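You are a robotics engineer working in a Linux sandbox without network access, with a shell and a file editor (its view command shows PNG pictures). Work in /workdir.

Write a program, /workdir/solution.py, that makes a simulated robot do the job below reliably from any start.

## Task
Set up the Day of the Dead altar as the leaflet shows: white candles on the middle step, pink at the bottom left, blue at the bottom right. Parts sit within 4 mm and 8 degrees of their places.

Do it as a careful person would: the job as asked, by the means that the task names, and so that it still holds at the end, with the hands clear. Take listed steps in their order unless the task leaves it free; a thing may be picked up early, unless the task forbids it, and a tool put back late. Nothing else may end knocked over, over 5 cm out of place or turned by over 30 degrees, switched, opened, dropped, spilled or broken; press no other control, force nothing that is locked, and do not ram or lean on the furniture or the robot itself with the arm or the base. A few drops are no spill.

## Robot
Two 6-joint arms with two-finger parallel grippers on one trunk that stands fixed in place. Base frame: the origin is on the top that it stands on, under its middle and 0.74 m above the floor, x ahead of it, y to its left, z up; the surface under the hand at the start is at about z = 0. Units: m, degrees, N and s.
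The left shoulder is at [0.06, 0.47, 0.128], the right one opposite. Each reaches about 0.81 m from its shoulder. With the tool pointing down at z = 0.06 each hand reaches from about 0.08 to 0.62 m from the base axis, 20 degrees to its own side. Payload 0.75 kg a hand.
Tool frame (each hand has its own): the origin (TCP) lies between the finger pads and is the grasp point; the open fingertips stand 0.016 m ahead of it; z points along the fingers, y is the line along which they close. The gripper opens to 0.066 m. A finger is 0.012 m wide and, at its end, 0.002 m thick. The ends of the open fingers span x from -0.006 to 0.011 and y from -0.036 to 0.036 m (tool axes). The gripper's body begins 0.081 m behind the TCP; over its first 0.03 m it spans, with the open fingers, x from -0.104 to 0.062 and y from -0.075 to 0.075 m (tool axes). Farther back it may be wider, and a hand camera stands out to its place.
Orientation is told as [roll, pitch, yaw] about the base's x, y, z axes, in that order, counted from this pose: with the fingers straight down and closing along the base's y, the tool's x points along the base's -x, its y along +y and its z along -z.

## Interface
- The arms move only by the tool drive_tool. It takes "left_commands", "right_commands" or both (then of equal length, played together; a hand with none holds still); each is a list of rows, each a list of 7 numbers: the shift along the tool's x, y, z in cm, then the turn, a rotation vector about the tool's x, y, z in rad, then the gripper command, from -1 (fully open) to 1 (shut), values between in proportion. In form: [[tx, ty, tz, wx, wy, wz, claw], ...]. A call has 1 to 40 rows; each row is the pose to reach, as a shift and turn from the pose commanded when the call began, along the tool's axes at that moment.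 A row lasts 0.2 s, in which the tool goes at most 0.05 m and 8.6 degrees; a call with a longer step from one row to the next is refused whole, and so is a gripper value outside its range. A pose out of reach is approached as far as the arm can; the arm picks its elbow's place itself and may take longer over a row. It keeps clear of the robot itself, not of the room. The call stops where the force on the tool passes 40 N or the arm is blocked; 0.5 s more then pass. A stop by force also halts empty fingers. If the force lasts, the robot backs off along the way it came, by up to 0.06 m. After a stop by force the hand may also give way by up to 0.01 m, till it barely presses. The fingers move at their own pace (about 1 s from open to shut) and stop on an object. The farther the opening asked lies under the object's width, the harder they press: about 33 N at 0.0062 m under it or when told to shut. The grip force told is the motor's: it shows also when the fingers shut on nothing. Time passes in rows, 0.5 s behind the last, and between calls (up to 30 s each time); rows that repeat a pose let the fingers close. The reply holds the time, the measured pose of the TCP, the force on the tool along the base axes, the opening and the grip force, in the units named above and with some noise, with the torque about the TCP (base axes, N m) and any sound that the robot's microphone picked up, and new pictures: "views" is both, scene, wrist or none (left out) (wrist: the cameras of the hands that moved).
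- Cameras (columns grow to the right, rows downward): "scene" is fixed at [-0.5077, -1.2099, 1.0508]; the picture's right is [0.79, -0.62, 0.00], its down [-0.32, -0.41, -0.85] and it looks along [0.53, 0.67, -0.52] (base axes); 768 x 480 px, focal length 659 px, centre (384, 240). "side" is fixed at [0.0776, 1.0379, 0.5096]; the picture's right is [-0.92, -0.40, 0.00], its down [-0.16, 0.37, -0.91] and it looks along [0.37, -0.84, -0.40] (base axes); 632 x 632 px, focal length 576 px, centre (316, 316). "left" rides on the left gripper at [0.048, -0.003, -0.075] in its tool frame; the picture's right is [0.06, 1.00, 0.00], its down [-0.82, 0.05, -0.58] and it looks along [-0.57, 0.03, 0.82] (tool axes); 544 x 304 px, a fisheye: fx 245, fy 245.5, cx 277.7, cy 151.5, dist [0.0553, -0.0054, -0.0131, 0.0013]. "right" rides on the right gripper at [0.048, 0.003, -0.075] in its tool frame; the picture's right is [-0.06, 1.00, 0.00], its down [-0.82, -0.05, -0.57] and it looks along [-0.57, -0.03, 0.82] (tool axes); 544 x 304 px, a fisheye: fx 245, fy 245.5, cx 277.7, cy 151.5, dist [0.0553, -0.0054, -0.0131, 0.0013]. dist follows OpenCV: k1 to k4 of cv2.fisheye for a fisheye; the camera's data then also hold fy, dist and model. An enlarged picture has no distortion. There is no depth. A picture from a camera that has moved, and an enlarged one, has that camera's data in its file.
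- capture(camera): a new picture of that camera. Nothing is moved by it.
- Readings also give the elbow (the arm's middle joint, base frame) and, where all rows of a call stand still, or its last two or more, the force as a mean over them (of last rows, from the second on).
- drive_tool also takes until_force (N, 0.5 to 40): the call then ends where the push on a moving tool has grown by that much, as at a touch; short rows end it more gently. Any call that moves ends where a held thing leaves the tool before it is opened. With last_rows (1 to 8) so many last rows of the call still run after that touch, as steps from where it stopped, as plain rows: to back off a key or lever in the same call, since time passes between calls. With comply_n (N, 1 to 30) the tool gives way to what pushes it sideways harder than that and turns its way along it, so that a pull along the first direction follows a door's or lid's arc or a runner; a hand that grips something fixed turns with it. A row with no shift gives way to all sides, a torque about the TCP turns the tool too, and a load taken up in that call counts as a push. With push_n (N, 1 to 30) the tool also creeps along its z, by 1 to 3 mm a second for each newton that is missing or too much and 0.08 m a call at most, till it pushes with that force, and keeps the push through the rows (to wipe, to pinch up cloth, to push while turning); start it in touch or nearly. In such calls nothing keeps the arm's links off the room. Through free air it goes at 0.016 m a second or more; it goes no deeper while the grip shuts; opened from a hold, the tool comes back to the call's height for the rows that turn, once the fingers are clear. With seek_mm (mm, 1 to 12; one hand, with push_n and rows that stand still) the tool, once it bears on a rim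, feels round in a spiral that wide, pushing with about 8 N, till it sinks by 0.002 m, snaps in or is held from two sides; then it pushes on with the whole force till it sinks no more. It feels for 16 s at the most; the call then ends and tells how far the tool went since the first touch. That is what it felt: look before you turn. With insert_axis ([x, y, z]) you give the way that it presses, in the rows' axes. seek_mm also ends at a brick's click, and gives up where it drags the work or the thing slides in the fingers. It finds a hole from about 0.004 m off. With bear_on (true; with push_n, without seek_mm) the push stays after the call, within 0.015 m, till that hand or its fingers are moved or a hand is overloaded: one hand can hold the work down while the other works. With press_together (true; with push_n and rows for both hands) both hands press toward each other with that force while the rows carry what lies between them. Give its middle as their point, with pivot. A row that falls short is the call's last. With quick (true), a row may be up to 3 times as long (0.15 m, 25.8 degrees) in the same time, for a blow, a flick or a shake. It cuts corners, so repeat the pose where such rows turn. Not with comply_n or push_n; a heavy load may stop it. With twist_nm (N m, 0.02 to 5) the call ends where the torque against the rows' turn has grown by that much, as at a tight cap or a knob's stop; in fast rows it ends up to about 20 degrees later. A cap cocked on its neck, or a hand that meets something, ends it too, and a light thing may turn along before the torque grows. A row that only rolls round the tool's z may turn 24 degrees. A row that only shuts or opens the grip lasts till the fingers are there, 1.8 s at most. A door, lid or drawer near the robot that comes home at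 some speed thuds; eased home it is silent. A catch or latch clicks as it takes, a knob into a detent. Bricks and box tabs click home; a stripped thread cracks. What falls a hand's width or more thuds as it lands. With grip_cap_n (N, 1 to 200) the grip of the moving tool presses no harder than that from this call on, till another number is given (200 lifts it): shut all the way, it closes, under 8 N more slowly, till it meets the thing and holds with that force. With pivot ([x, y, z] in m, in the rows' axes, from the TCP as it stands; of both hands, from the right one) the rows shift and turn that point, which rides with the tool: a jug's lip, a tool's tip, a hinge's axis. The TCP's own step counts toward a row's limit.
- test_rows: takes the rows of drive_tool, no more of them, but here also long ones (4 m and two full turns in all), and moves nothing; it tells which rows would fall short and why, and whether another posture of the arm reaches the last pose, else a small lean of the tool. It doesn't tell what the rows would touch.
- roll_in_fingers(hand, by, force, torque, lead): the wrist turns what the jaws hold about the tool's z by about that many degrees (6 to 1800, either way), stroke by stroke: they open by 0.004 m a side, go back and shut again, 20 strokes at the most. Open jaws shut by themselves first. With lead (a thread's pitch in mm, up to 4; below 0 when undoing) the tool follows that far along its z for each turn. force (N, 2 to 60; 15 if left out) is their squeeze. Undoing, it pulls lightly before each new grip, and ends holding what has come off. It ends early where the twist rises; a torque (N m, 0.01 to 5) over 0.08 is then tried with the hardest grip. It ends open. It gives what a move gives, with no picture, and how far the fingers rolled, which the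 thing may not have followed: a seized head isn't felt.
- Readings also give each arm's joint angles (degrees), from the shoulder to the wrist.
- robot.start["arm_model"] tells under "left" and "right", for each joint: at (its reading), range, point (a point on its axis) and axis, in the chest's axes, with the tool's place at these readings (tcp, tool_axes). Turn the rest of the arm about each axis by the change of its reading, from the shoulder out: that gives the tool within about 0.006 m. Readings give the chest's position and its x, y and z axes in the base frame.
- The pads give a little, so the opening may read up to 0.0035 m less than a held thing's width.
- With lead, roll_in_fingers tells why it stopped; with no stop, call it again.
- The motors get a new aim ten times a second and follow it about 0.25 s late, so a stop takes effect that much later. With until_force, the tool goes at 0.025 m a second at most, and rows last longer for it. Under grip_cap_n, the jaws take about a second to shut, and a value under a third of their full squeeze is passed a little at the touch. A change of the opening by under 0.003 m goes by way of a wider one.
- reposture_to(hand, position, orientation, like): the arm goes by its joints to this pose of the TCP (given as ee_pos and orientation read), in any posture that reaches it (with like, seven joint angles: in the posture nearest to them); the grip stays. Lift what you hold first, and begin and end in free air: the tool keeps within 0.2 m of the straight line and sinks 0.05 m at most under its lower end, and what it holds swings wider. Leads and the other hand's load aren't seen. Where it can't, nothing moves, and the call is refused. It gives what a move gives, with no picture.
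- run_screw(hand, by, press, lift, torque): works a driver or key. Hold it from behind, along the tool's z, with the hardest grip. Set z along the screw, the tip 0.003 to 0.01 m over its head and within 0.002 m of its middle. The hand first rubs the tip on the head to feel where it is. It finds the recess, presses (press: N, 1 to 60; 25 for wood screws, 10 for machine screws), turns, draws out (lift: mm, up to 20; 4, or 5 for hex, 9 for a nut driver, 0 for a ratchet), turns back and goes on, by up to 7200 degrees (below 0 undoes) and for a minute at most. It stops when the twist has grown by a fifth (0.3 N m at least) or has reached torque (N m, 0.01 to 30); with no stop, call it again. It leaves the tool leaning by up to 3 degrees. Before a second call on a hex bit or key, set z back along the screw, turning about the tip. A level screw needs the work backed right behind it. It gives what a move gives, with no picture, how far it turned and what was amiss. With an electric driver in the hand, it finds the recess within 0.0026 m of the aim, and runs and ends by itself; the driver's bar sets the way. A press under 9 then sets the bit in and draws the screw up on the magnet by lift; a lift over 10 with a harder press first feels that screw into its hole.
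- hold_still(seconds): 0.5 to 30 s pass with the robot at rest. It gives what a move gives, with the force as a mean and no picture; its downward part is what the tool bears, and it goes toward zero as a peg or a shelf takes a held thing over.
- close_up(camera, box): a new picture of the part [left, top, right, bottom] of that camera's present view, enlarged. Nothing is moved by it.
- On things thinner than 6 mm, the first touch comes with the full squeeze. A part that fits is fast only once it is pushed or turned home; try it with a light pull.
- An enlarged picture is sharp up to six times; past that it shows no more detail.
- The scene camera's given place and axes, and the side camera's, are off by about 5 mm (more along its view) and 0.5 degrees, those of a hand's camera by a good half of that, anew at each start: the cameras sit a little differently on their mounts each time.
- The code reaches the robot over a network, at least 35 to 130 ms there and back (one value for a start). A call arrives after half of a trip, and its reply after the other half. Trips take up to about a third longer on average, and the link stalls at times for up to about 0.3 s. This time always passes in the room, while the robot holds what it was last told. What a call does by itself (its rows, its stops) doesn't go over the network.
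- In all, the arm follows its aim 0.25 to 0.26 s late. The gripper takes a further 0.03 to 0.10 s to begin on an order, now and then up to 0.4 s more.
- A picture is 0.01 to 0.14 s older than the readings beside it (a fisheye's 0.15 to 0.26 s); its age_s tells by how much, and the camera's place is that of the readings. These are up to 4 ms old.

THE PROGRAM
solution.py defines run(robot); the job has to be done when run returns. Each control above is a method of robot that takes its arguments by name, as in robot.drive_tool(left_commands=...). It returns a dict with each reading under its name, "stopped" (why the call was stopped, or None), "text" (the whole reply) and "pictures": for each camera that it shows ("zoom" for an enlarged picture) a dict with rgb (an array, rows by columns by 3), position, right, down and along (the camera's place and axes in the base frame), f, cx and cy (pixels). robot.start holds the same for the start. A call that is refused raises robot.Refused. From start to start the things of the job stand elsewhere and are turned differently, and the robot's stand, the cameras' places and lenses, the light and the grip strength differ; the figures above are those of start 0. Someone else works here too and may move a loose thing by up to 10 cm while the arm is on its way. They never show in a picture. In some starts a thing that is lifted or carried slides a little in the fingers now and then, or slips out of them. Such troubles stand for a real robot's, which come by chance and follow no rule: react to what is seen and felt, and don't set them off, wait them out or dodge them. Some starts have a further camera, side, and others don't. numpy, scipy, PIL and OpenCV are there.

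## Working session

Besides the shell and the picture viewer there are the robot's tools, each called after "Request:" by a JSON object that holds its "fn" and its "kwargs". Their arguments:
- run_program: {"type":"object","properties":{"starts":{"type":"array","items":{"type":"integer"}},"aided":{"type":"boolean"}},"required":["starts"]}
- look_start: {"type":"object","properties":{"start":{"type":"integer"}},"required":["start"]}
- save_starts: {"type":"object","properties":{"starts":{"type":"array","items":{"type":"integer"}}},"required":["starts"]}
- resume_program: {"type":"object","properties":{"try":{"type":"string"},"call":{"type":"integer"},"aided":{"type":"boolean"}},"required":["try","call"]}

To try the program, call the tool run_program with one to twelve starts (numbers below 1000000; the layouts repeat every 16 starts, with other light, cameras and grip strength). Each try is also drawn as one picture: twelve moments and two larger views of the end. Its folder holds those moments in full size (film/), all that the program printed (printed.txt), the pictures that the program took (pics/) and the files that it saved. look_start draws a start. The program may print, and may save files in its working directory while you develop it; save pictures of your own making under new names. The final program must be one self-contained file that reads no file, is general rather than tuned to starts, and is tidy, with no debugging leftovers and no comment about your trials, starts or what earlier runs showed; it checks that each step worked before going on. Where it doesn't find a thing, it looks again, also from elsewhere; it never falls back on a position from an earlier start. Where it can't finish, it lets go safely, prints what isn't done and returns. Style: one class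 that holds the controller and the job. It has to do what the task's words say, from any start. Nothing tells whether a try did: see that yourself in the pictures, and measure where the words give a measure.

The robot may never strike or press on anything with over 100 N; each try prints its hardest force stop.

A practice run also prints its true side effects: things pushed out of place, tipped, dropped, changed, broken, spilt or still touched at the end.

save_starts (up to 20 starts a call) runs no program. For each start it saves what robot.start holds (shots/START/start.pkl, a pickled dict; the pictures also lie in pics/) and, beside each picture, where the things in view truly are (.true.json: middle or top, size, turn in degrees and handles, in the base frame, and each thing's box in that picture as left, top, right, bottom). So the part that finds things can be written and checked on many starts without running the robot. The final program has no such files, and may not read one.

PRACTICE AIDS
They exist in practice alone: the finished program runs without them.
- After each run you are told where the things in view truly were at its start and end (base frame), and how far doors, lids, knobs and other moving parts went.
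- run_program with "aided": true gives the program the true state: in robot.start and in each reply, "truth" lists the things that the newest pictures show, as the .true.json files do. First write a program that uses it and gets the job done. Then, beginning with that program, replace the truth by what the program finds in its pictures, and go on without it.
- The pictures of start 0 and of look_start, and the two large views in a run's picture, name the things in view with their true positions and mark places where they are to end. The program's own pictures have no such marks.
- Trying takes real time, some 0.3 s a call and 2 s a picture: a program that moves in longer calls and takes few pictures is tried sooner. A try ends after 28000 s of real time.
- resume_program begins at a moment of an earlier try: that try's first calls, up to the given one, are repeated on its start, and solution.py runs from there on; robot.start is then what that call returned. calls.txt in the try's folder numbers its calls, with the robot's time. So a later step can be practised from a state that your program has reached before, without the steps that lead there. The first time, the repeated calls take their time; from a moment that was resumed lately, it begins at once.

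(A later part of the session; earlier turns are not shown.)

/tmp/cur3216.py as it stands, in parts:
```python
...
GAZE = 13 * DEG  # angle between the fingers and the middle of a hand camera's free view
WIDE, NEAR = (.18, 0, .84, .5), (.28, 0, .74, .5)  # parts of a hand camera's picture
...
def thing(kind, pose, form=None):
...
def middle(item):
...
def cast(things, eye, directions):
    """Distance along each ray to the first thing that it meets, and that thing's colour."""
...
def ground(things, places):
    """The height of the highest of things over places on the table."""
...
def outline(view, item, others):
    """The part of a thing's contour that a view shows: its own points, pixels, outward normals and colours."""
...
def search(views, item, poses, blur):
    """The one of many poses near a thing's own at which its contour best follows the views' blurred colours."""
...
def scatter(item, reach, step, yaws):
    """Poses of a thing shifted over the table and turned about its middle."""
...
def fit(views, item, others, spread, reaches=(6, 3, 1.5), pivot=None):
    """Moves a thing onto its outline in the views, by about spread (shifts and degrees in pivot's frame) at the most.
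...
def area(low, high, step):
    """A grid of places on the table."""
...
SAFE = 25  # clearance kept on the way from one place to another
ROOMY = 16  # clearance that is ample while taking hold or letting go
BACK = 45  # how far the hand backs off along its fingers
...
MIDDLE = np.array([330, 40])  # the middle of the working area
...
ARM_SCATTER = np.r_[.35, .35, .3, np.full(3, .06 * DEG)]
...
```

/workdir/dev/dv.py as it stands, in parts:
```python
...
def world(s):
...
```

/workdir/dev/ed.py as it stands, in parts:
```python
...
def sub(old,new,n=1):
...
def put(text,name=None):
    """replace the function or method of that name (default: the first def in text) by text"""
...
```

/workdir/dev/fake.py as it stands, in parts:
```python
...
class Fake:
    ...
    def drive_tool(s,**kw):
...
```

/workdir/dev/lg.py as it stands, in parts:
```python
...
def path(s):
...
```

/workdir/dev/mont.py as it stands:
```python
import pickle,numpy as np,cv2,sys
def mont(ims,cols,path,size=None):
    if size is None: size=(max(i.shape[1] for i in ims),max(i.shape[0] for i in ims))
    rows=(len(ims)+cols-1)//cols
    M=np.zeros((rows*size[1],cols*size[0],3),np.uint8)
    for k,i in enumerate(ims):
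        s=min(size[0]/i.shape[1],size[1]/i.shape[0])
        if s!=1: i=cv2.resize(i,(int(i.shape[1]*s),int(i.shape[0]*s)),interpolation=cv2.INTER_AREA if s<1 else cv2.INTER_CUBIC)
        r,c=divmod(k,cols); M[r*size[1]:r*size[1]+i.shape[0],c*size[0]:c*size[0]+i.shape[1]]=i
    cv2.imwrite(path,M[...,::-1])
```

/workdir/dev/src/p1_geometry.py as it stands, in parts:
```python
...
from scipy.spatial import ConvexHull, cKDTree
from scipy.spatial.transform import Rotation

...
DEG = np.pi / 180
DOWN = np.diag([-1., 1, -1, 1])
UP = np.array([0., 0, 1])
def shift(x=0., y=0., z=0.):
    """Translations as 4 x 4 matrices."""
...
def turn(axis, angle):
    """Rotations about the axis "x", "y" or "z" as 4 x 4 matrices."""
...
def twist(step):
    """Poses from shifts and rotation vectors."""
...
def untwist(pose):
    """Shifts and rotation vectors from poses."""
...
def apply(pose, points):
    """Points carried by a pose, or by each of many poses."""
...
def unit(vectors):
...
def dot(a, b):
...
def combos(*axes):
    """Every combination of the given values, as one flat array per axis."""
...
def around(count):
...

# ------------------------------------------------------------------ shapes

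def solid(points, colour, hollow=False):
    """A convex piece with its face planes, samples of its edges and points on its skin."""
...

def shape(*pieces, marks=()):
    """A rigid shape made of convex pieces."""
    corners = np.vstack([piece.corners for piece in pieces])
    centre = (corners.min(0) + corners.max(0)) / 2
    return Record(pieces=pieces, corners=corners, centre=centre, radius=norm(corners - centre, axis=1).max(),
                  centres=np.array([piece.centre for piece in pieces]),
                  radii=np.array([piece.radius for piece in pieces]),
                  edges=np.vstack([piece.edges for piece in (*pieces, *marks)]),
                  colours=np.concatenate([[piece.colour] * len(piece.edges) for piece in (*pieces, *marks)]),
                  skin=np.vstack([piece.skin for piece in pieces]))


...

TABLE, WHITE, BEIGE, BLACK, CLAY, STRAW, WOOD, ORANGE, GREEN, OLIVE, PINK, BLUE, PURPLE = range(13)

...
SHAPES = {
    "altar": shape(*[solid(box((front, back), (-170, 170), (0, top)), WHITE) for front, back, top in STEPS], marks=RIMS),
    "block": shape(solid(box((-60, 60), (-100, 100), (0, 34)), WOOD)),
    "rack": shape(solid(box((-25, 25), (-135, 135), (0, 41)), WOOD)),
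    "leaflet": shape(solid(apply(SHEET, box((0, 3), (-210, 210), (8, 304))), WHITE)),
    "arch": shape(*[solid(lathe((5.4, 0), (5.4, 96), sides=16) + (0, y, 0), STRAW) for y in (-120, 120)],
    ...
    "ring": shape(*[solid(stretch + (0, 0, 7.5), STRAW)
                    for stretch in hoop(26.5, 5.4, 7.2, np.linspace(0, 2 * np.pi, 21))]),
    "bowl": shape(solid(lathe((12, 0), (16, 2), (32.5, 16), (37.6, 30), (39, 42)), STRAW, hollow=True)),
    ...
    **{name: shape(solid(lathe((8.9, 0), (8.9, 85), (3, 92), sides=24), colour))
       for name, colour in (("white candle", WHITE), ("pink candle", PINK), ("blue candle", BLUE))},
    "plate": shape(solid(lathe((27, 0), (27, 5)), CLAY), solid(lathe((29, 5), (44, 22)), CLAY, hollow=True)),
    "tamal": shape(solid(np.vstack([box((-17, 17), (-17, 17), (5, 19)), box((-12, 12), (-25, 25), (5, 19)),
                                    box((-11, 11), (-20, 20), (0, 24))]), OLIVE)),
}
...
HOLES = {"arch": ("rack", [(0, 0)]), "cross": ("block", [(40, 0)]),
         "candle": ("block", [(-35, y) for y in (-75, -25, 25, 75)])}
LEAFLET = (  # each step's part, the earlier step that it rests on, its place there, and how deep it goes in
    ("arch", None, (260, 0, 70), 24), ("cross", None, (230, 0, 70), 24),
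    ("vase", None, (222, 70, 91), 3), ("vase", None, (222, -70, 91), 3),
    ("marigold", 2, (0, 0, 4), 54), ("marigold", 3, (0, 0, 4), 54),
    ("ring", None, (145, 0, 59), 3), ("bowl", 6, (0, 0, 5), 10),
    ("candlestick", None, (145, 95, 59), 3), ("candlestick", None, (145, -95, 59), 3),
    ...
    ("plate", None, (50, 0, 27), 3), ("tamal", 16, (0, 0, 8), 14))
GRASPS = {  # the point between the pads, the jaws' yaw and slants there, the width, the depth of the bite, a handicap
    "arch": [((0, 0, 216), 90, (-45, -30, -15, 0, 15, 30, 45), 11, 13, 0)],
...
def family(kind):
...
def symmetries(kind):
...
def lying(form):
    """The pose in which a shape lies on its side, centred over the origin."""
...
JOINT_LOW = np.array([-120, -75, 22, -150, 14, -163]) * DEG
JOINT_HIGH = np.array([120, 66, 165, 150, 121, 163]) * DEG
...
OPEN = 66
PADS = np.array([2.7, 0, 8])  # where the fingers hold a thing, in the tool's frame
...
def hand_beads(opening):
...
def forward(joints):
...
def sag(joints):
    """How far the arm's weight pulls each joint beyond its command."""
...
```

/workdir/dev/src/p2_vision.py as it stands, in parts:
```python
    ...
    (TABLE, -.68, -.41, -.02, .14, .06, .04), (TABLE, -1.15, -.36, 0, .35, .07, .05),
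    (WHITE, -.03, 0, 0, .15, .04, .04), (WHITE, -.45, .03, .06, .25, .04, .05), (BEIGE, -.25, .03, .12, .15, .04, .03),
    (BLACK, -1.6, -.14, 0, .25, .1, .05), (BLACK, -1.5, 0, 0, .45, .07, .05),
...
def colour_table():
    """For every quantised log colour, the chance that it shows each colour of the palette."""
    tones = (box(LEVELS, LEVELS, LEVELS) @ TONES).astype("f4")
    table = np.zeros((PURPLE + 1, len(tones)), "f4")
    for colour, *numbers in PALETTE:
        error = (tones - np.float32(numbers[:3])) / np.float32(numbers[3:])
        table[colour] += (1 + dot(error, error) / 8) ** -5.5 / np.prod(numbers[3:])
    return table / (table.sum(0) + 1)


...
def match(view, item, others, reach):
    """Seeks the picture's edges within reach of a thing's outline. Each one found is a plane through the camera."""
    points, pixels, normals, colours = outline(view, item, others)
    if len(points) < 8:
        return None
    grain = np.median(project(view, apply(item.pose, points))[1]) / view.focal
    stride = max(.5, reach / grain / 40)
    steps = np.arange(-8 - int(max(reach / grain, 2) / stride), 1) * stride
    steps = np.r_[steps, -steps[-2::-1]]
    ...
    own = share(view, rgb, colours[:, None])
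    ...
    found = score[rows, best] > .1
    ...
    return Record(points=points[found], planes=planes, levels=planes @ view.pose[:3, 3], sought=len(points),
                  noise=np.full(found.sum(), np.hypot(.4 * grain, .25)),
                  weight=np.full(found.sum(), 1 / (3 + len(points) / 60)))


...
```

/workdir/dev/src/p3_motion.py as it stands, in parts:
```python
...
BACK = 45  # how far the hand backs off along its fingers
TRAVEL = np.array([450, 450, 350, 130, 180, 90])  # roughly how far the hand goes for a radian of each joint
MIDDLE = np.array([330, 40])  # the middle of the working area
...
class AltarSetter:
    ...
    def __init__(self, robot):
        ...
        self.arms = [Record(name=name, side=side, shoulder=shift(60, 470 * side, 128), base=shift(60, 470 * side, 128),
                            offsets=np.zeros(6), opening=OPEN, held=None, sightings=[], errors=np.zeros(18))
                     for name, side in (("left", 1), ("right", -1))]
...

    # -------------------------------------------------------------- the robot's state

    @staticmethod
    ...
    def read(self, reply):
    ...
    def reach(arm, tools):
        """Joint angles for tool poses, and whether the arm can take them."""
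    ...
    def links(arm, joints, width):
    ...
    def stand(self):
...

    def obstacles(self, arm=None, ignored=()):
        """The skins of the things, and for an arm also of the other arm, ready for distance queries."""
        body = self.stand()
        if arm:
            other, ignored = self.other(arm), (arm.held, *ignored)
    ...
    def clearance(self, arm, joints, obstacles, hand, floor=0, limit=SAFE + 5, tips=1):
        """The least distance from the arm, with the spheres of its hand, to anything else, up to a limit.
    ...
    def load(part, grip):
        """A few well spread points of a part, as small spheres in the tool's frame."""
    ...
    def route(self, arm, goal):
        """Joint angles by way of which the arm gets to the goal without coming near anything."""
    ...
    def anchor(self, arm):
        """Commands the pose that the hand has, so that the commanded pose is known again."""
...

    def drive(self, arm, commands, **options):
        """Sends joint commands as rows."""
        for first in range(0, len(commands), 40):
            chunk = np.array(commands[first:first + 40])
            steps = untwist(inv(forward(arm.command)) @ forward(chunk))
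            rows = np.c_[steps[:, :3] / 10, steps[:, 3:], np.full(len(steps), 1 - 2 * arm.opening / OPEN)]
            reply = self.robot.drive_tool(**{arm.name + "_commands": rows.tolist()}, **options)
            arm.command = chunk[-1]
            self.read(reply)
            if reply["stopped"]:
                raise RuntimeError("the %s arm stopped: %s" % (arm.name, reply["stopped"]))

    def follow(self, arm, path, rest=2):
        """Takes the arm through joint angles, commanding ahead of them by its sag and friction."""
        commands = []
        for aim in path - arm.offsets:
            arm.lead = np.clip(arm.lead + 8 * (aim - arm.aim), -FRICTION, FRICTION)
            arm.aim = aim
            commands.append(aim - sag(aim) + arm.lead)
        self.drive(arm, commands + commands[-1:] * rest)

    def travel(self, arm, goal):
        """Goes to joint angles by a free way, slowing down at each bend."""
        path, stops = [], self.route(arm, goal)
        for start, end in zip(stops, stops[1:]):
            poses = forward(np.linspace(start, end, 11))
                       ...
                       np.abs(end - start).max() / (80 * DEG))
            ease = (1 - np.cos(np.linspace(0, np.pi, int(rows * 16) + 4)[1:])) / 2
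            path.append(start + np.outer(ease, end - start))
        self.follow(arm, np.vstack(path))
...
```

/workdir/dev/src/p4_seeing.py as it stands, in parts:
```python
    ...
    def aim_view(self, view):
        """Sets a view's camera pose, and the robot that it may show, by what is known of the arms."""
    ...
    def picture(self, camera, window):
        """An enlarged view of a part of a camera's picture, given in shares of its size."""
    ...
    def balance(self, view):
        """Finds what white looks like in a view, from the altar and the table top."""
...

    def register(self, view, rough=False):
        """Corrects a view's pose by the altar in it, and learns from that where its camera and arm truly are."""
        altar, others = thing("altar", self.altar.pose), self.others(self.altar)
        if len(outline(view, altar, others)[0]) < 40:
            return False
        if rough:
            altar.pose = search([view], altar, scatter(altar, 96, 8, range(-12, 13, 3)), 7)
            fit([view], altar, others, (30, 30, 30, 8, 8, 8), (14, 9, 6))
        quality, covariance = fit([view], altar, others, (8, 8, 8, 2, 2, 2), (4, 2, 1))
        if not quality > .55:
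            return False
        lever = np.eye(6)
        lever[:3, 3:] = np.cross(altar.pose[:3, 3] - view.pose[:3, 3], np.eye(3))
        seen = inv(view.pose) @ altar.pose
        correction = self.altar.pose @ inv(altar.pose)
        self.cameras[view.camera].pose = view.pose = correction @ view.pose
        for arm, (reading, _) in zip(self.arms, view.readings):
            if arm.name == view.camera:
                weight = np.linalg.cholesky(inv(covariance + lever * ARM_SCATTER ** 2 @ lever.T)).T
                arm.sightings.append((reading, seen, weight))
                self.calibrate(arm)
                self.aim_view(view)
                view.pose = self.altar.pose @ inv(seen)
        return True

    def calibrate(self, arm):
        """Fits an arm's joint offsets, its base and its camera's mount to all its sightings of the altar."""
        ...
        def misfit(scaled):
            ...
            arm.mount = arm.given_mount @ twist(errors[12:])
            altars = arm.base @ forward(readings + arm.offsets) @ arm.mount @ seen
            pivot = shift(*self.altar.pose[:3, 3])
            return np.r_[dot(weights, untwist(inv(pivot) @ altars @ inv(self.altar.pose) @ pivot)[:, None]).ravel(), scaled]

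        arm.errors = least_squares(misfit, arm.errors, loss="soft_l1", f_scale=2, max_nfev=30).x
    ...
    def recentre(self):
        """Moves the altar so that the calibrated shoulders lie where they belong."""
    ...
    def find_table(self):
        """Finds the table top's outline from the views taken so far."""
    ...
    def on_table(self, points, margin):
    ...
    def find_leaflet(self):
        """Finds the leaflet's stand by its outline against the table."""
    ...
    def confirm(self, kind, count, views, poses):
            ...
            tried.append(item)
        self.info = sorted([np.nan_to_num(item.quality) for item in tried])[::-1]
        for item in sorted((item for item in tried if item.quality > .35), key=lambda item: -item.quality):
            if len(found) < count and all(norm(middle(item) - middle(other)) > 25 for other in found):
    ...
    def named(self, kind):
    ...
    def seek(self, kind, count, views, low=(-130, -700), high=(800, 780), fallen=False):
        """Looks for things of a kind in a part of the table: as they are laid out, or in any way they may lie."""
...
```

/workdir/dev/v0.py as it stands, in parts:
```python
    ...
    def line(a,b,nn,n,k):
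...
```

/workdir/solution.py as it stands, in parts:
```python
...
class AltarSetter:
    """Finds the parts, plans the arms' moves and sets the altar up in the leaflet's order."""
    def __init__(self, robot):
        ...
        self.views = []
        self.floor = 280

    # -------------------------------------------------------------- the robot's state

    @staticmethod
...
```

```bash
cd /workdir/dev; python - <<'E'
from ed import *
sub('def shape(*pieces, marks=()):\n    """A rigid shape made of convex pieces."""','def shape(*pieces, marks=(), rough=.25):\n    """A rigid shape made of convex pieces; the real surface strays from them by about rough."""')
sub('return Record(pieces=pieces, corners=corners, centre=centre, radius=norm(corners - centre, axis=1).max(),\n','return Record(pieces=pieces, corners=corners, rough=rough,\n                  centre=centre, radius=norm(corners - centre, axis=1).max(),\n')
sub('np.linspace(0, 2 * np.pi, 21))]),','np.linspace(0, 2 * np.pi, 21))], rough=.7),')
sub('(0, 24))]), OLIVE)),','(0, 24))]), OLIVE), rough=.7),')
sub('noise=np.full(found.sum(), np.hypot(.4 * grain, .25)),','noise=np.hypot(.4 * grain, np.where(np.isin(colours[found], (ORANGE, PURPLE)), .8, item.shape.rough)),')
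sub('PINK, BLUE, PURPLE = range(13)','PINK, BLUE, PURPLE, WAX = range(14)')
sub('("white candle", WHITE)','("white candle", WAX)')
sub('(WHITE, -.45, .03, .06, .25, .04, .05)','(WAX, -.45, .03, .06, .25, .04, .05)')
sub('np.zeros((PURPLE + 1,','np.zeros((WAX + 1,')
sub('    return table / (table.sum(0) + 1)\n','''    table /= table.sum(0) + 1
    table[WHITE], table[WAX] = table[WHITE] + table[WAX], table[WAX] + table[WHITE] / 2  # white in the shade looks like wax
    return table
''')
sub('''def obstacles(self, arm=None, ignored=()):''','''def obstacles(self, arm=None, ignored=(), ghosts=()):''')
sub('''        body = self.stand()
''','''        body = self.stand() + list(ghosts)
''')
sub('offsets=np.zeros(6), opening','offsets=np.zeros(6), trim=np.zeros(6), opening')
put('''
    def drive(self, arm, commands, **options):
        """Sends joint commands as rows, and makes sure that the arm followed and still has its load."""
        for first in range(0, len(commands), 40):
            chunk = np.array(commands[first:first + 40])
            steps = untwist(inv(forward(arm.command)) @ forward(chunk))
            rows = np.c_[steps[:, :3] / 10, steps[:, 3:], np.full(len(steps), 1 - 2 * arm.opening / OPEN)]
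            reply = self.robot.drive_tool(**{arm.name + "_commands": rows.tolist()}, **options)
            arm.command = chunk[-1]
            self.read(reply)
            trouble = reply["stopped"]
            if arm.held and arm.width < max(arm.held_width - 9, .5):
                trouble = "the %s slipped out" % arm.held.kind
                self.things, arm.held = self.others(arm.held), None
            if not trouble and np.abs(arm.reading - arm.command).max() > 5 * DEG:
                trouble = "it did not follow"
            if trouble:
                self.anchor(arm)
                raise RuntimeError("the %s arm stopped: %s" % (arm.name, trouble))
''')
sub('commands.append(aim - sag(aim) + arm.lead)','commands.append(aim - sag(aim) + arm.lead + arm.trim)')
sub('        path, stops = [], self.route(arm, goal)\n','        path, stops, arm.trim = [], self.route(arm, goal), np.zeros(6)\n')
put('''
    def glide(self, arm, *goals, pace=10):
        """Takes the tool straight from pose to pose, by about pace millimetres a row."""
        poses = [arm.base @ forward(arm.aim + arm.offsets)]
        for goal in goals:
            step = untwist(inv(poses[-1]) @ goal)
            rows = int(max(norm(step[:3]) / pace, norm(step[3:]) / (3 * DEG))) + 2
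            poses += list(poses[-1] @ twist(np.outer(eased(rows), step)))
        self.follow(arm, np.clip(self.reach(arm, np.array(poses[1:]))[0], JOINT_LOW, JOINT_HIGH))

    def settle(self, arm, goal, points, tolerance):
        """Comes to a tool pose again and again, learning from each miss, till points of the tool lie over their places."""
        joints = self.reach(arm, goal)[0]
        for _ in range(7):
            error = apply(self.tool(arm), points) - apply(goal, points)
            self.log("   settle", error.ravel(), (self.joints(arm) - joints) / DEG)  #D
            if (norm(error * (1, 1, .25), axis=1) < tolerance).all():
                break
            arm.trim = np.clip(arm.trim + .8 * (joints - self.joints(arm)), -DEG, DEG)
            self.follow(arm, joints + np.outer([.6, 1, 1, .6, .25, 0], RUN_UP))

    def set_jaws(self, arm, opening, **options):
        """Opens or shuts the fingers while the arm stays where it is, without pushing."""
        arm.opening, arm.aim, arm.lead = opening, arm.reading, np.zeros(6)
        self.drive(arm, [arm.aim - sag(arm.aim) + arm.trim] * 7, **options)
''')
sub('''            ease = (1 - np.cos(np.linspace(0, np.pi, int(rows * 16) + 4)[1:])) / 2
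            path.append(start + np.outer(ease, end - start))''','''            path.append(start + np.outer(eased(int(rows * 16) + 3), end - start))''')
sub('''

# ------------------------------------------------------------------ shapes''','''

def eased(count):
    """Steps from nothing to one that begin and end gently."""
    return (1 - np.cos(np.linspace(0, np.pi, count + 1)[1:])) / 2


# ------------------------------------------------------------------ shapes''')
sub('TRAVEL = np','''RISE = 65  # how far a part is lifted before it is carried
RUN_UP = np.array([.35, -.9, -.6, .6, .6, .6]) * DEG  # a small swing that frees every joint from its friction
HOME = np.array([0, -45, 90, 0, 100, 0]) * DEG
TRAVEL = np''')
put('''
    def register(self, view, rough=False):
        """Corrects a view's pose by the altar in it, and learns from that where its camera and arm truly are."""
        altar, others = thing("altar", self.altar.pose), self.others(self.altar)
        if len(outline(view, altar, others)[0]) < 40:
            return False
        if rough:
            altar.pose = search([view], altar, scatter(altar, 96, 8, range(-12, 13, 3)), 7)
            fit([view], altar, others, (30, 30, 30, 8, 8, 8), (14, 9, 6))
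        if self.floor:
            quality, covariance = fit([view], altar, others, (12, 12, 12, 2, 2, 2), (4, 2, 1), view.pose)
        else:
            quality, covariance = fit([view], altar, others, (1.5, 1.5, 1.5, .3, .3, .3), (2.5, 1), view.pose)
        self.log("   register", view.camera, quality, untwist(inv(view.pose) @ self.altar.pose @ inv(altar.pose) @ view.pose) / [1, 1, 1, DEG, DEG, DEG])  #D
        if not quality > .55:
            return False
        seen = inv(view.pose) @ altar.pose
        for arm, (reading, _) in zip(self.arms, view.readings):
            if arm.name == view.camera:
                arm.sightings.append((reading, seen, np.linalg.cholesky(inv(covariance + np.diag(ARM_SCATTER ** 2))).T))
                self.calibrate(arm)
                self.aim_view(view)
        self.cameras[view.camera].pose = view.pose = self.altar.pose @ inv(seen)
        return True
''')
sub('''            altars = arm.base @ forward(readings + arm.offsets) @ arm.mount @ seen
            pivot = shift(*self.altar.pose[:3, 3])
            return np.r_[dot(weights, untwist(inv(pivot) @ altars @ inv(self.altar.pose) @ pivot)[:, None]).ravel(), scaled]
''','''            misses = untwist(seen @ inv(self.altar.pose) @ arm.base @ forward(readings + arm.offsets) @ arm.mount)
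            return np.r_[dot(weights, misses[:, None]).ravel(), scaled]
''')
sub('''        self.info = sorted([np.nan_to_num(item.quality) for item in tried])[::-1]
''','''        self.info = sorted([np.nan_to_num(item.quality) for item in tried])[::-1]  #D
        self.log("  seek", kind, count, np.array(self.info))  #D
''')
sub('''    # -------------------------------------------------------------- the robot's state
''','''    def log(self, *a): getattr(self.robot, "note", lambda *a: None)(self, *a)  #D
    # -------------------------------------------------------------- the robot's state
''')
E
cat > src/p5_planning.py <<'E'

    def vantage(self, arm, points, distances, slope, eyes=(), ghosts=(), subject=None):
        """Joint angles from which a hand's camera has a free view of points, near a slope and across earlier eyes' views."""
        centre = points.mean(0)
        azimuth, slant, distance, roll = combos(around(16), np.arange(0, 73, 12) * DEG, distances, around(8))
        sights = shift(*centre) @ turn("z", azimuth) @ turn("y", slant) @ turn("z", roll) @ DOWN @ shift(z=-distance)
        joints, able = self.reach(arm, sights @ turn("y", GAZE) @ shift(*-arm.mount[:3, 3]))
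        cost = (700 * abs(slant - slope * DEG) + distance + .3 * norm((joints - self.joints(arm)) * TRAVEL, axis=1)
                + 60 * abs(joints[:, 3]))[able]
        joints, sights, other = joints[able], sights[able], self.other(arm)
        screens = self.others(subject) + self.stand() + list(ghosts[-5:] or self.links(other, self.joints(other), other.width))
        for point in points:
            offsets = sights[:, :3, 3] - point
            cost += 1500 / len(points) * (cast(screens, point, unit(offsets))[0] < norm(offsets, axis=1))
        if len(eyes):
            cost += 500 * np.max((sights[:, :3, 2] @ unit(centre - eyes).T) ** 2, 1)
        room = self.obstacles(arm, ghosts=ghosts), hand_beads(OPEN), max(self.floor, 60)
        for batch in np.array_split(joints[cost.argsort()], len(cost) // 100 + 1):
            free = batch[self.clearance(arm, batch, *room, limit=2 * SAFE) > (SAFE if self.floor else 1.7 * SAFE)]
            if len(free):
                return free[0]
        raise RuntimeError("no view for the %s arm" % arm.name)

    def look(self, arm, window=WIDE, rough=False):
        view = self.picture(arm.name, window)
        self.register(view, rough)
        return view

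    def look_from(self, arm, joints, window=WIDE, rough=False):
        arm.opening = OPEN
        self.travel(arm, joints)
        return self.look(arm, window, rough)

    # -------------------------------------------------------------- planning

    @staticmethod
    @cache
    def grasps(kind):
        """The ways in which a hand can hold a part, in groups of one width: tool poses in the part's frame."""
        groups, skin = [], cKDTree(SHAPES[kind].skin)
        for point, yaw, slants, width, bite, handicap in GRASPS[family(kind)]:
            slant, tilt, flip = combos(slants, range(-100, 101, 10), (0, 180) if point[1] else [0])
            tools = (shift(*point) @ turn("z", yaw * DEG) @ turn("x", slant * DEG) @ turn("y", tilt * DEG)
                     @ turn("z", flip * DEG) @ DOWN @ shift(-PADS[0], 0, bite - 16))
            opening = min(width + 16, 58)
            hand = hand_beads(opening)
            tools = tools[(skin.query(apply(tools, hand[:, :3]))[0] - hand[:, 3]).min(1) > 1.5]
            cost = handicap + 4 * np.arccos(-tools[:, 2, 2].clip(-1, 1)) ** 2
            groups.append(Record(tools=symmetries(kind)[:, None] @ tools, cost=cost, width=width, opening=opening))
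        return groups

    @staticmethod
    def stages(tools, rise):
        """Tool poses, those on the ways back from them and up from them, and last the one where the way in begins."""
        back = tools @ shift(z=-BACK)
        return np.stack([tools, tools @ shift(z=-BACK / 2), back, shift(z=rise / 2) @ tools, shift(z=rise) @ tools,
                         shift(z=35) @ back])

    def ease(self, arm, tools, obstacles, opening, rise):
        """How well an arm can take hold or let go at tool poses, back off from them and rise over them; -inf if not."""
        joints = self.reach(arm, self.stages(tools, rise))[0].reshape(6, -1, 6)
        spare = np.minimum(joints - JOINT_LOW, JOINT_HIGH - joints).min((0, 2)) / DEG
        room = np.where((spare > 4) & (np.ptp(joints, axis=0).max(1) < 1), ROOMY, 0.)
        for stage in joints:
            room[room > 2] = np.minimum(room[room > 2], self.clearance(
                arm, stage[room > 2], obstacles, hand_beads(opening), limit=ROOMY, tips=3))
        score = -80 / np.maximum(room, 1) - 40 / np.clip(spare, 1, 30) - joints[0, :, 3] ** 2 - joints[0, :, 5] ** 2 / 4
        return np.where(room > 2, score, -np.inf).reshape(tools.shape[:-2])

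    def settings(self, arm, part, task, tools, opening):
        """For grasps of a part: the tool poses at which it is let go at its goal, and how well the arm manages them."""
        drop = np.maximum(task.depth + 14 - apply(tools, PADS)[..., 2], 0) * (task.depth > 40)
        poses = shift(z=drop) @ task.goal @ tools
        return poses, self.ease(arm, poses, self.obstacles(ignored=[part]), opening, task.depth - drop + 20)

    def transfer(self, part, task, direct=False):
        """The best arm, grasp and tool poses for taking a part to its goal, if need be by way of the other hand."""
        obstacles, best = self.obstacles(ignored=[part]), Record(score=-np.inf)
        for group in self.grasps(part.kind):
            for arm in self.arms:
                take = self.ease(arm, part.pose @ group.tools, obstacles, group.opening, RISE)
                usable = np.isfinite(take.max(0))
                if usable.any():
                    take, tools = take[:, usable], group.tools[:, usable]
                    places, leave = self.settings(arm, part, task, tools, group.opening)
                    onward = leave.max(0) if direct else np.maximum(leave.max(0), DETOUR.get(family(part.kind), -60))
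                    scores = take.max(0) + onward - group.cost[usable] + self.random.normal(0, self.whim, usable.sum())
                    if scores.max() > best.score:
                        index = scores.argmax()
                        best = Record(score=scores.max(), part=part, arm=arm, group=group,
                                      grip=inv(tools[take[:, index].argmax(), index]),
                                      place=places[leave[:, index].argmax(), index],
                                      direct=onward[index] == leave[:, index].max())
        return best

    def meeting(self, giver, task):
        """Where a hand offers what it holds to the other one, and how that one takes it."""
        part, taker, options = giver.held, self.other(giver), []
        own = hand_beads(giver.width + 14)
        holder = apply(inv(giver.grip) @ shift(z=[0, -BACK]), own[:, :3]).reshape(-1, 3)
        for group in self.grasps(part.kind):
            worth = np.maximum(self.settings(taker, part, task, group.tools, group.opening)[1].max(0), -50) - group.cost
            hand = hand_beads(group.opening)
            for tool, value in zip(group.tools.reshape(-1, 4, 4), np.tile(worth, len(group.tools))):
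                gap = (cdist(apply(tool, hand[:, :3]), holder) - hand[:, 3:] - np.tile(own[:, 3], 2)).min()
                if gap > 2.5:
                    options.append((value - 40 / min(gap, 12), tool, group))
        obstacles = self.obstacles(ignored=[part])
        spots = self.random.uniform((120, -160, 180), (330, 160, 380), (3000, 3))
        poses = twist(np.c_[spots, Rotation.random(len(spots), self.random).as_rotvec()]) @ shift(*-part.shape.centre)
        poses = poses[obstacles.query(spots)[0] > part.shape.radius + SAFE]
        for _, tool, group in sorted(options, key=lambda option: -option[0])[:30]:
            scores = (self.ease(giver, poses @ inv(giver.grip), obstacles, OPEN, 0) - poses[:, 2, 3] / 100
                      + self.ease(taker, poses @ tool, obstacles, OPEN, 0))
            for pose in poses[np.argsort(-scores)[:min(5, np.isfinite(scores).sum())]]:
                offer = self.reach(giver, pose @ inv(giver.grip))[0]
                ahead = self.obstacles(ignored=self.things, ghosts=self.links(giver, offer, 0)[:3])
                if self.clearance(taker, self.reach(taker, self.stages(pose @ tool, 0))[0], ahead, hand_beads(0)).min() > 12:
                    return offer, Record(part=part, arm=taker, group=group, grip=inv(tool))
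        raise RuntimeError("no way to pass the %s to the other hand" % part.kind)
E
cat > src/p6_handling.py <<'E'

    # -------------------------------------------------------------- handling

    def post_watch(self, arm, part, task, tools):
        """Takes the other hand out of an arm's way, to where its camera will see the part over its goal."""
        joints = self.reach(arm, np.array(tools))[0]
        ghosts = [link for stage in joints for link in self.links(arm, stage, 40)]
        foot = part.shape.corners[part.shape.corners[:, 2] < 25]
        points = apply(shift(z=task.depth + np.array([4, 30])) @ task.goal, foot[::len(foot) // 4 + 1]).reshape(-1, 3)
        watcher = self.other(arm)
        watcher.opening = OPEN
        distances = np.add((230, 290, 360, 450), 90 * (part.kind == "arch"))
        self.travel(watcher, self.vantage(watcher, points, distances, 50, [(tools[-1] @ arm.mount)[:3, 3]], ghosts, part))

    def measure(self, arm, views, spread):
        """Finds how a part sits in the fingers."""
        part = arm.held
        part.pose = self.tool(arm) @ arm.grip
        before = arm.grip  #D
        quality, covariance = fit(views, part, self.others(part), np.multiply((3, 1, 3, 3, 6, 3), spread),
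                                  (8, 4, 2, 1)[spread < 1:], self.tool(arm) @ shift(*PADS))
        self.log("  measure", quality, untwist(shift(*-PADS) @ inv(self.tool(arm)) @ part.pose @ inv(before) @ shift(*PADS)) / [1, 1, 1, DEG, DEG, DEG], views, part)  #D
        if not quality > .4:
            raise RuntimeError("the %s is not seen in the fingers" % part.kind)
        arm.grip = inv(self.tool(arm)) @ part.pose

    def close_on(self, plan):
        """Goes in along the fingers and shuts them on a part."""
        arm, part, tool = plan.arm, plan.part, plan.part.pose @ inv(plan.grip)
        self.glide(arm, tool @ shift(z=-BACK), tool)
        self.log("  at grasp", untwist(inv(tool) @ self.tool(arm)) / [1, 1, 1, DEG, DEG, DEG])  #D
        self.set_jaws(arm, 0, grip_cap_n=4 if part.kind == "tamal" else 25)
        self.log("  width", arm.width, plan.group.width)  #D
        if arm.width < .7 or abs(arm.width + 2 - plan.group.width) > 7:
            raise RuntimeError("the fingers missed the %s" % part.kind)
        arm.held, arm.held_width, part.placed = part, arm.width, False
        arm.grip = inv(self.tool(arm)) @ part.pose
        arm.grip[1, 3] -= apply(arm.grip @ inv(plan.grip), PADS)[1]

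    def let_go(self, arm):
        """Opens the fingers a little and backs off along them."""
        arm.held = None
        self.set_jaws(arm, min(arm.width + 16, OPEN))
        self.glide(arm, *self.stages(self.tool(arm), 0)[[2, 5]])

    def pick_up(self, plan):
        arm, part = plan.arm, plan.part
        arm.opening = plan.group.opening
        self.travel(arm, self.reach(arm, self.stages(part.pose @ inv(plan.grip), 0)[-1])[0])
        before = part.pose  #D
        views = [self.look(arm)]
        quality = fit(views, part, self.others(part), (3, 3, 1, 1, 1, 3), (6, 3, 1.5), shift(*middle(part)))[0]
        self.log("  before grasp", quality, middle(part) - apply(before, part.shape.centre), views, part)  #D
        if not quality > .45:
            raise RuntimeError("the %s is no longer where it was" % part.kind)
        self.close_on(plan)
        self.glide(arm, shift(z=RISE) @ self.tool(arm), pace=6)

    def hand_over(self, giver, task):
        """Passes a part to the other hand, which takes it as it suits the goal."""
        offer, plan = self.meeting(giver, task)
        taker = plan.arm
        self.travel(taker, HOME)
        self.travel(giver, offer)
        taker.opening = plan.group.opening
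        self.travel(taker, self.reach(taker, plan.part.pose @ inv(plan.grip) @ shift(z=-BACK))[0])
        self.measure(giver, [self.look(arm) for arm in self.arms], 1)
        self.close_on(plan)
        self.let_go(giver)
        self.travel(giver, HOME)
        return taker

    def best_setting(self, arm, task):
        """The tool pose at which a hand best lets go of what it holds, and how well it manages it."""
        poses, scores = self.settings(arm, arm.held, task, symmetries(arm.held.kind) @ inv(arm.grip), arm.width + 16)
        return poses[scores.argmax()], scores.max()

    def put_down(self, arm, task, tool):
        """Brings a part over its goal, corrects by what both hands' cameras see, and lowers it till it sits."""
        part, seat = arm.held, tool @ arm.grip
        rim = task.depth - (seat - task.goal)[2, 3]
        feet = np.array([(0, y, 0) for y in ((-120, 120) if part.kind == "arch" else [0])])
        self.travel(arm, self.reach(arm, shift(z=rim + 20) @ tool)[0])
        self.measure(arm, [self.look(arm), self.look(self.other(arm), NEAR)], 1)
        for attempt in range(6):
            hover = shift(z=rim + 5) @ seat
            self.glide(arm, hover @ inv(arm.grip), pace=4)
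            self.measure(arm, [self.look(arm), self.look(self.other(arm), NEAR)], .4)
            self.settle(arm, hover @ inv(arm.grip), apply(arm.grip, feet), .45 if part.kind in HOLES else .8)
            self.dip(arm, apply(part.pose, feet.mean(0)), 11)
            height = (part.pose - seat)[2, 3]
            self.log("  dipped", height - rim, apply(part.pose, feet) - apply(seat, feet))  #D
            if rim > 5 and height < rim - 2:
                self.glide(arm, shift(z=-4) @ seat @ inv(arm.grip), pace=3)
                height = (part.pose - seat)[2, 3]
                self.log("  lowered", apply(part.pose, feet) - apply(seat, feet))  #D
            if height < max(1.6, rim / 2):
                return self.let_go(arm)
        raise RuntimeError("the %s does not go in" % part.kind)

    def dip(self, arm, point, depth):
        """Lowers a point of the hand by the shoulder alone, so that the other joints' friction keeps it on its line."""
        step = np.eye(6)[1] * depth / norm((point - arm.base[:3, 3])[:2])
        self.follow(arm, arm.aim + arm.offsets + np.outer(eased(5), step))

    def move(self, plan, task):
        """Takes a part to its goal."""
        arm, part = plan.arm, plan.part
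        tools = [*self.stages(part.pose @ inv(plan.grip), RISE)[[0, 4, 5]]]
        self.log("move", part.kind, arm.name, plan.score, plan.direct, middle(part), np.arccos(-plan.grip[2, 2]) / DEG)  #D
        if plan.direct:
            self.post_watch(arm, part, task, tools + [*self.stages(plan.place, RISE)[[5, 4, 0]]])
        else:
            self.travel(self.other(arm), HOME)
        self.pick_up(plan)
        tool = plan.place @ plan.grip @ inv(arm.grip)
        if not plan.direct:
            for _ in range(3):
                arm = self.hand_over(arm, task)
                tool, score = self.best_setting(arm, task)
                if score > -50:
                    break
            self.post_watch(arm, part, task, [*self.stages(tool, RISE)[[5, 4, 0]]])
        self.put_down(arm, task, tool)
        views = [self.look(arm), self.look(self.other(arm), NEAR)]
        part.pose = shift(z=(task.goal - part.pose)[2, 3]) @ part.pose
        quality = fit(views, part, self.others(part), (3, 3, 4, 4, 4, 4), (6, 3, 1.5))[0]
        self.log("  placed", quality, (part.pose - task.goal)[:3, 3], part.pose[:2, 2] / DEG, views, part)  #D
        part.placed = True
E
cat > src/p7_job.py <<'E'

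    # -------------------------------------------------------------- the job

    def calibrate_arms(self):
        """Finds the altar, and from several views of it the true build of each arm."""
        for arm in self.arms:
            self.anchor(arm)
            self.glide(arm, shift(z=max(0, 340 - self.tool(arm)[2, 3])) @ self.tool(arm), pace=20)
        for arm in self.arms:
            self.travel(arm, HOME)
        for arm in self.arms:
            self.travel(arm, self.vantage(arm, np.array([[*MIDDLE, 0.]]), (410, 460, 520), 0))
            if self.altar is None:
                view, altar = self.picture(arm.name, WIDE), thing("altar", shift(MIDDLE[0] - 137, MIDDLE[1]))
                altar.pose = search([view], altar, scatter(altar, 220, 10, range(-20, 21, 5)), 9)
                self.altar, self.things = altar, [altar]
            views = [self.look(arm, rough=True)]
            for slope in (20, 45, 30, 45):
                eyes = [view.pose[:3, 3] for view in views]
                views.append(self.look_from(arm, self.vantage(arm, middle(self.altar)[None] + 20 * UP, (370, 420), slope, eyes), NEAR, True))
            self.views += views
            self.views += self.scan(arm)
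        self.recentre()

    def scan(self, arm):
        """Views of an arm's half of the table."""
        views = []
        for x, y in ((120, 60), (100, 280), (300, 520), (330, 290), (560, 480), (620, 250), (620, 20)):
            views.append(self.look_from(arm, self.vantage(arm, np.array([[x, y * arm.side, 1.]]), (410, 460, 520, 600), 0)))
        self.travel(arm, HOME)
        return views

    def take_stock(self):
        for view in self.views:
            self.aim_view(view)
            self.balance(view)
        self.find_table()
        for kind, count in STOCK.items():
            if kind == "leaflet":
                self.find_leaflet()
            else:
                self.seek(kind, count, self.views)
        self.floor = 0

    def work(self):
        self.calibrate_arms()
        self.take_stock()
        self.log("CHECKPOINT")  #D
E
python - <<'E'
from ed import *
sub('from scipy.spatial.transform','from scipy.spatial.distance import cdist\nfrom scipy.spatial.transform')
sub('HOME = np','DETOUR = {"cross": -15, "marigold": -18, "candle": -25}  # the worth of passing a part to the other hand\nHOME = np')
sub('GRASPS = {','''STOCK = {"rack": 1, "arch": 1, "block": 1, "leaflet": 1, "cross": 1, "pink candle": 1, "blue candle": 1, "white candle": 2,
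         "plate": 1, "bowl": 1, "vase": 2, "ring": 1, "marigold": 2, "tamal": 1, "candlestick": 4}
GRASPS = {''')
E
ls /workdir/runs | tail -3; ls /workdir/runs/$(ls /workdir/runs | tail -1); head -5 /workdir/runs/$(ls /workdir/runs | tail -1)/calls.txt | cut -c1-200
```

```text
009_start29
009_start30
009_start31
calls.txt
film
film.png
log.pkl
pics
printed.txt
solution.py
1 1.0 s reposture_to
2 2.4 s drive_tool
3 3.2 s reposture_to
4 4.7 s drive_tool
5 8.0 s drive_tool
```

```bash
cd /workdir/dev; python - <<'E'
from ed import *
sub('''        self.floor = 280
''','''        self.floor = 280
        self.whim = 0
        self.tasks = [Record(kind=kind, base=base, spot=spot, depth=depth, part=None) for kind, base, spot, depth in LEAFLET]
''')
put('''
    def aim_task(self, task):
        """Sets a task's goal: on the altar, or on the part that an earlier step put there."""
        base = self.altar.pose
        if task.base is not None:
            under = self.tasks[task.base]
            base = shift(*(middle(under.part) - under.goal[:3, 3])[:2]) @ under.goal if under.part else under.goal
        task.goal = base @ shift(*task.spot)

    def parking(self, part):
        """Tasks that put a part on free places of the table, those in front of the altar first."""
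        places = np.insert(area((0, -420), (420, 460), 20).reshape(-1, 2), 2, 10, 1)
        room = np.minimum(self.obstacles(ignored=[part]).query(places)[0] - part.shape.radius, 60)
        worth = 6 * room - norm(places - self.altar.pose[:3, 3], axis=1)
        worth[(room < 15) | (ground(self.others(part) + self.stand()[1:], places[:, :2]) > 0) | ~self.on_table(places, 110)] = -np.inf
        rest = lying(part.shape) if part.kind == "marigold" else np.eye(4)
        for _ in range(8):
            place = places[worth.argmax()]
            if np.isfinite(worth.max()):
                for yaw in around(4)[:4 if part.kind == "marigold" else 1]:
                    yield Record(goal=shift(*place[:2]) @ turn("z", yaw) @ rest, depth=2)
            worth[norm(places - place, axis=1) < 110] = -np.inf

    def park(self, part):
        for task in self.parking(part):
            plan = self.transfer(part, task, direct=True)
            if plan.score > -60:
                self.move(plan, task)
                part.placed = False
                return

    def clear_back(self):
        """Brings forward the parts that would be hard to get at once the altar is set."""
        dressing = [thing(task.kind, task.goal) for task in self.tasks]
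        for part in [item for item in self.things if family(item.kind) in GRASPS and family(item.kind) not in HOLES]:
            last = max(index for index, task in enumerate(self.tasks) if task.kind == part.kind)
            now, later = (max(np.max(self.ease(arm, part.pose @ group.tools, obstacles, group.opening, RISE) - group.cost)
                              for arm in self.arms for group in self.grasps(part.kind))
                          for obstacles in [self.obstacles(ignored=[part], ghosts=ghosts) for ghosts in ([], dressing[:last])])
            self.log("back", part.kind, middle(part), now, later)  #D
            if later < now - 3:
                self.park(part)

    def work(self):
        self.calibrate_arms()
        self.take_stock()
        self.log("CHECKPOINT")  #D
        self.carry_on()

    def carry_on(self):
        for task in self.tasks:
            self.aim_task(task)
        if not self.tasks[0].part:
            try:
                self.clear_back()
            except RuntimeError as trouble:
                self.log("TROUBLE", trouble)
                for arm in self.arms:
                    if arm.opening == 0: self.let_go(arm)
        for task in self.tasks:
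            if task.part: continue
            self.log("CHECKPOINT")  #D
            self.aim_task(task)
            plans = [self.transfer(part, task) for part in self.named(task.kind) if not part.placed]
            plan = max(plans + [Record(score=-999)], key=lambda plan: plan.score)
            if plan.score == -999:
                self.log("TROUBLE no plan", task.kind); continue
            try:
                self.move(plan, task)
                task.part = plan.part
            except RuntimeError as trouble:
                self.log("TROUBLE", trouble)
                for arm in self.arms:
                    if arm.opening == 0: self.let_go(arm)
''','work')
E
cat > tail.py <<'E'


import pickle as _pickle, time as _time, traceback as _tb, os as _os
np.set_printoptions(precision=2, suppress=True, linewidth=220)


class _Pickler(_pickle.Pickler):
    def persistent_id(self, o):
        if isinstance(o, Record):
            for k, v in SHAPES.items():
                if v is o: return k


class _Unpickler(_pickle.Unpickler):
    def persistent_load(self, k): return SHAPES[k]


class _Proxy:
    def __init__(self, robot):
        self._r = robot; self.Refused = robot.Refused; self.start = robot.start; self.t = 0; self.notes = open('notes.txt', 'w'); self.snaps = open('snap.pkl', 'wb')
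        self._f = open('log.pkl', 'wb'); self._put('start', {}, robot.start); self.n = 0; self.truth = robot.start.get('truth')

    def _put(self, name, kw, reply):
        r = dict(reply)
        if r.get('pictures'):
            r['pictures'] = {k: dict(p, rgb=cv2.imencode('.jpg', np.ascontiguousarray(p['rgb']), [cv2.IMWRITE_JPEG_QUALITY, 97, cv2.IMWRITE_JPEG_SAMPLING_FACTOR, cv2.IMWRITE_JPEG_SAMPLING_FACTOR_444])[1]) for k, p in r['pictures'].items()}
        _pickle.dump((name, kw, r), self._f); self._f.flush()

    def note(self, A, *a):
        words = []; views = part = None
        for x in a:
            if isinstance(x, list) and x and hasattr(x[0], 'rgb'): views = x
            elif isinstance(x, Record): part = x
            else: words.append('%.2f' % x if isinstance(x, float) else str(x))
        print(self.n, '%.0f' % self.t, *words, file=self.notes, flush=True)
        slim = lambda V, keep: [Record(**{**vars(v), 'robot': None, 'depths': {}, **({} if keep else {'rgb': None})}) for v in V]
        if views:
            arms = [{k: v for k, v in vars(arm).items() if k != 'sightings'} for arm in A.arms]
            _Pickler(self.snaps).dump(dict(n=self.n, words=words, views=slim(views, 0), part=part, things=A.things, arms=arms, altar=A.altar, table=A.table)); self.snaps.flush()
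        if a[0] == 'CHECKPOINT':
            with open('state%d.pkl' % self.n, 'wb') as f:
                _Pickler(f).dump({**vars(A), 'robot': None, 'views': [], 'cameras': {k: Record(**{**vars(c), 'lens': dict(c.lens, rgb=c.lens['rgb'][..., :0])}) for k, c in A.cameras.items()}})

    def __getattr__(self, name):
        def call(**kw):
            try:
                r = getattr(self._r, name)(**kw)
            except self.Refused as e:
                self._put(name, kw, {'refused': str(e)}); self.n += 1
                raise
            self._put(name, kw, r); self.n += 1; self.t = r.get('time', self.t)
            head = r['text'].split('\n')[0]
            if name == 'drive_tool' and (not head.startswith('time') or 'sound' in r['text']): print(self.n, '  !!', r['text'].split('time:')[0][:300].strip(), [l for l in r['text'].split('\n') if 'sound' in l], file=self.notes)
            return r
        return call


def run(robot):
    t = _time.time(); cv2.setNumThreads(1); proxy = _Proxy(robot)
    try:
        if _RESUME:
            A = AltarSetter.__new__(AltarSetter); vars(A).update(_Unpickler(open(_RESUME, 'rb')).load()); A.robot = proxy
            A.carry_on()
        else:
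            AltarSetter(proxy).work()
    except Exception:
        print(_tb.format_exc()); print('CRASH', _tb.format_exc(), file=proxy.notes, flush=True)
    print('real %.0f cpu %.0f' % (_time.time() - t, _time.process_time()))
E
cat > build.sh <<'E'
cd /workdir/dev; cat src/p*.py tail.py > ../solution.py; echo "_RESUME = '$1'" >> ../solution.py; python -m py_compile ../solution.py
E
python - <<'E'
from ed import *
sub('''        self.aim_view(view)
        self.balance(view)
        return view
''','''        view.n = getattr(self.robot, "n", 0)  #D
        self.aim_view(view)
        self.balance(view)
        return view
''')
E
sh build.sh; python t1.py 17 26
cat > /tmp/v.py <<'E'
import sys; sys.path.insert(0,'/workdir/dev')
from dv import *
import dv
# dry run with a kinematic robot and perfect vision
class K:
    def note(s,A,*a): print(*[('%.2f'%x if isinstance(x,float) else x) for x in a if not isinstance(x,(list,Record))]) if a[0][:4] in('move','TROU','back') else 0
A=world(int(sys.argv[1])); A.robot=K(); A.floor=0; rows=[0]
for a in A.arms: a.reading=a.aim=HOME-a.offsets; a.lead=np.zeros(6); a.command=a.aim; a.trim=np.zeros(6)
def drive(arm,c,**o):
    P=forward(np.vstack([arm.command,c])); d=untwist(inv(P[:-1])@P[1:]); rows[0]+=len(c)
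    if norm(d[:,:3],axis=1).max()>50 or norm(d[:,3:],axis=1).max()>.15: print('LONG ROW',norm(d[:,:3],axis=1).max(),norm(d[:,3:],axis=1).max())
    arm.command=c[-1]; arm.reading=arm.aim; arm.width=arm.opening or (A.w if o else arm.width)
    if arm.held: arm.held.pose=A.tool(arm)@arm.grip
A.drive=drive; A.look=lambda *a,**k:None; dv.fit=lambda *a,**k:(1,0)
co=A.close_on
def c2(plan): A.w=plan.group.width-1; co(plan)
A.close_on=c2
import cProfile,pstats
t=time.time(); cProfile.run('A.carry_on()','/tmp/prof'); print(time.time()-t,rows[0]*.2); pstats.Stats('/tmp/prof').sort_stats('cumtime').print_stats(14)
E
python /tmp/v.py 16 | cut -c1-150
```

```text
17 2.2s [94 85 91 75 88 96 94 93 97 98 80 68 96 93 59 67  0  5 85 97 97  0 88  0 92 89]
     [-1.69 -0.01  0.07  4.18 -1.6   1.49] [-0.38 -2.03  0.27] [ 0.31 -0.01] [-1.51  2.51  2.81] [0.23 0.04 0.1 ]
     [ 0.4  -0.1   0.07 -2.67  0.26 -0.23] [-1.27  3.58 -0.57] [-0.13  0.09] [ 0.86 -2.23  2.33] [-0.04  0.05  0.01]
26 2.5s [96 90 93 92 91 95 89 90 88 83 83 64 95 92 78 94  0 80 91 92 88 90 87 79 85 86]
     [-0.44 -0.25 -0.08  1.79  0.18 -0.27] [ 0.44 -0.36  0.2 ] [0.16 0.37] [-1.    0.64 -2.8 ] [0.09 0.16 0.12]
     [ 0.37 -0.38 -0.39 -0.68 -0.2  -0.92] [-0.77  1.81 -0.58] [-0.04  0.64] [0.4  0.66 6.6 ] [ 0.04 -0.16 -0.16]
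back plate [  97.43 -120.69   11.67] -8.94 -9.34
back bowl [ 213.65 -313.93   21.69] -6.54 -6.54
back vase [288.63 539.26  29.35] -6.46 -6.46
back vase [402.18 504.93  29.41] -6.55 -6.55
back ring [598.31 129.76   8.33] -14.41 -17.86
move ring left -31.79 True [598.31 129.76   8.33] 20.00
back marigold [665.38 -41.75  14.12] -inf -inf
back marigold [ 537.17 -380.11   12.74] -16.89 -16.89
back tamal [223.44 429.19  12.83] -7.41 -7.41
back candlestick [195.51 294.18  22.49] -6.47 -6.47
back candlestick [114.22 228.32  23.03] -6.41 -6.41
back candlestick [352.8  317.96  21.89] -6.33 -6.33
back candlestick [292.45 458.79  22.57] -6.46 -6.46
move arch left -16.75 True [502.6  430.84 115.77] 41.41
move cross right -22.01 False [ 461.24 -270.68   83.38] 0.00
move vase left -16.95 True [288.63 539.26  29.35] 40.00
move vase left -19.76 True [402.18 504.93  29.41] 50.00
move marigold right -32.69 True [ 537.17 -380.11   12.74] 70.00
TROUBLE no plan marigold
move ring right -34.41 True [118.97  83.13   7.5 ] 20.00
move bowl right -14.51 True [ 213.65 -313.93   21.69] 21.14
move candlestick left -12.98 True [352.8  317.96  21.89] 10.00
move candlestick left -14.50 True [114.22 228.32  23.03] 20.00
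move candlestick left -12.79 True [292.45 458.79  22.57] 10.00
move candlestick left -14.33 True [195.51 294.18  22.49] 10.00
move white candle right -18.59 True [ 359.43 -239.56   53.23] 50.00
move white candle right -13.87 True [ 406.43 -327.88   53.36] 10.00
move pink candle right -18.79 True [ 430.74 -372.84   50.68] 50.00
move blue candle right -12.67 True [ 383.1  -283.76   52.3 ] 0.00
move plate right -22.91 True [  97.43 -120.69   11.67] 41.03
move tamal left -29.53 True [223.44 429.19  12.83] 0.00
54.003986120224 692.0
Wed Dec 23 16:43:56 2026    /tmp/prof

         3190763 function calls (3189075 primitive calls) in 54.002 seconds

   Ordered by: cumulative time
   List reduced from 363 to 14 due to restriction <14>

   ncalls  tottime  percall  cumtime  percall filename:lineno(function)
        1    0.000    0.000   54.002   54.002 {built-in method builtins.exec}
        1    0.000    0.000   54.002   54.002 <string>:1(<module>)
        1    0.001    0.001   54.002   54.002 /tmp/cur3272.py:1346(carry_on)
     3511   45.015    0.013   47.721    0.014 /tmp/cur3272.py:660(clearance)
       18    0.002    0.000   36.071    2.004 /tmp/cur3272.py:1230(move)
       59    0.004    0.000   32.405    0.549 /tmp/cur3272.py:766(travel)
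       59    0.213    0.004   32.287    0.547 /tmp/cur3272.py:692(route)
     1938    0.076    0.000   29.008    0.015 /tmp/cur3272.py:698(clear)
       18    0.001    0.000   26.920    1.496 /tmp/cur3272.py:1202(put_down)
      244    0.054    0.000   17.823    0.073 /tmp/cur3272.py:1063(ease)
       28    0.009    0.000   13.489    0.482 /tmp/cur3272.py:1080(transfer)
        1    0.001    0.001    5.996    5.996 /tmp/cur3272.py:1328(clear_back)
       54    0.005    0.000    5.680    0.105 /tmp/cur3272.py:1074(settings)
       18    0.001    0.000    4.250    0.236 /tmp/cur3272.py:1170(pick_up)
```

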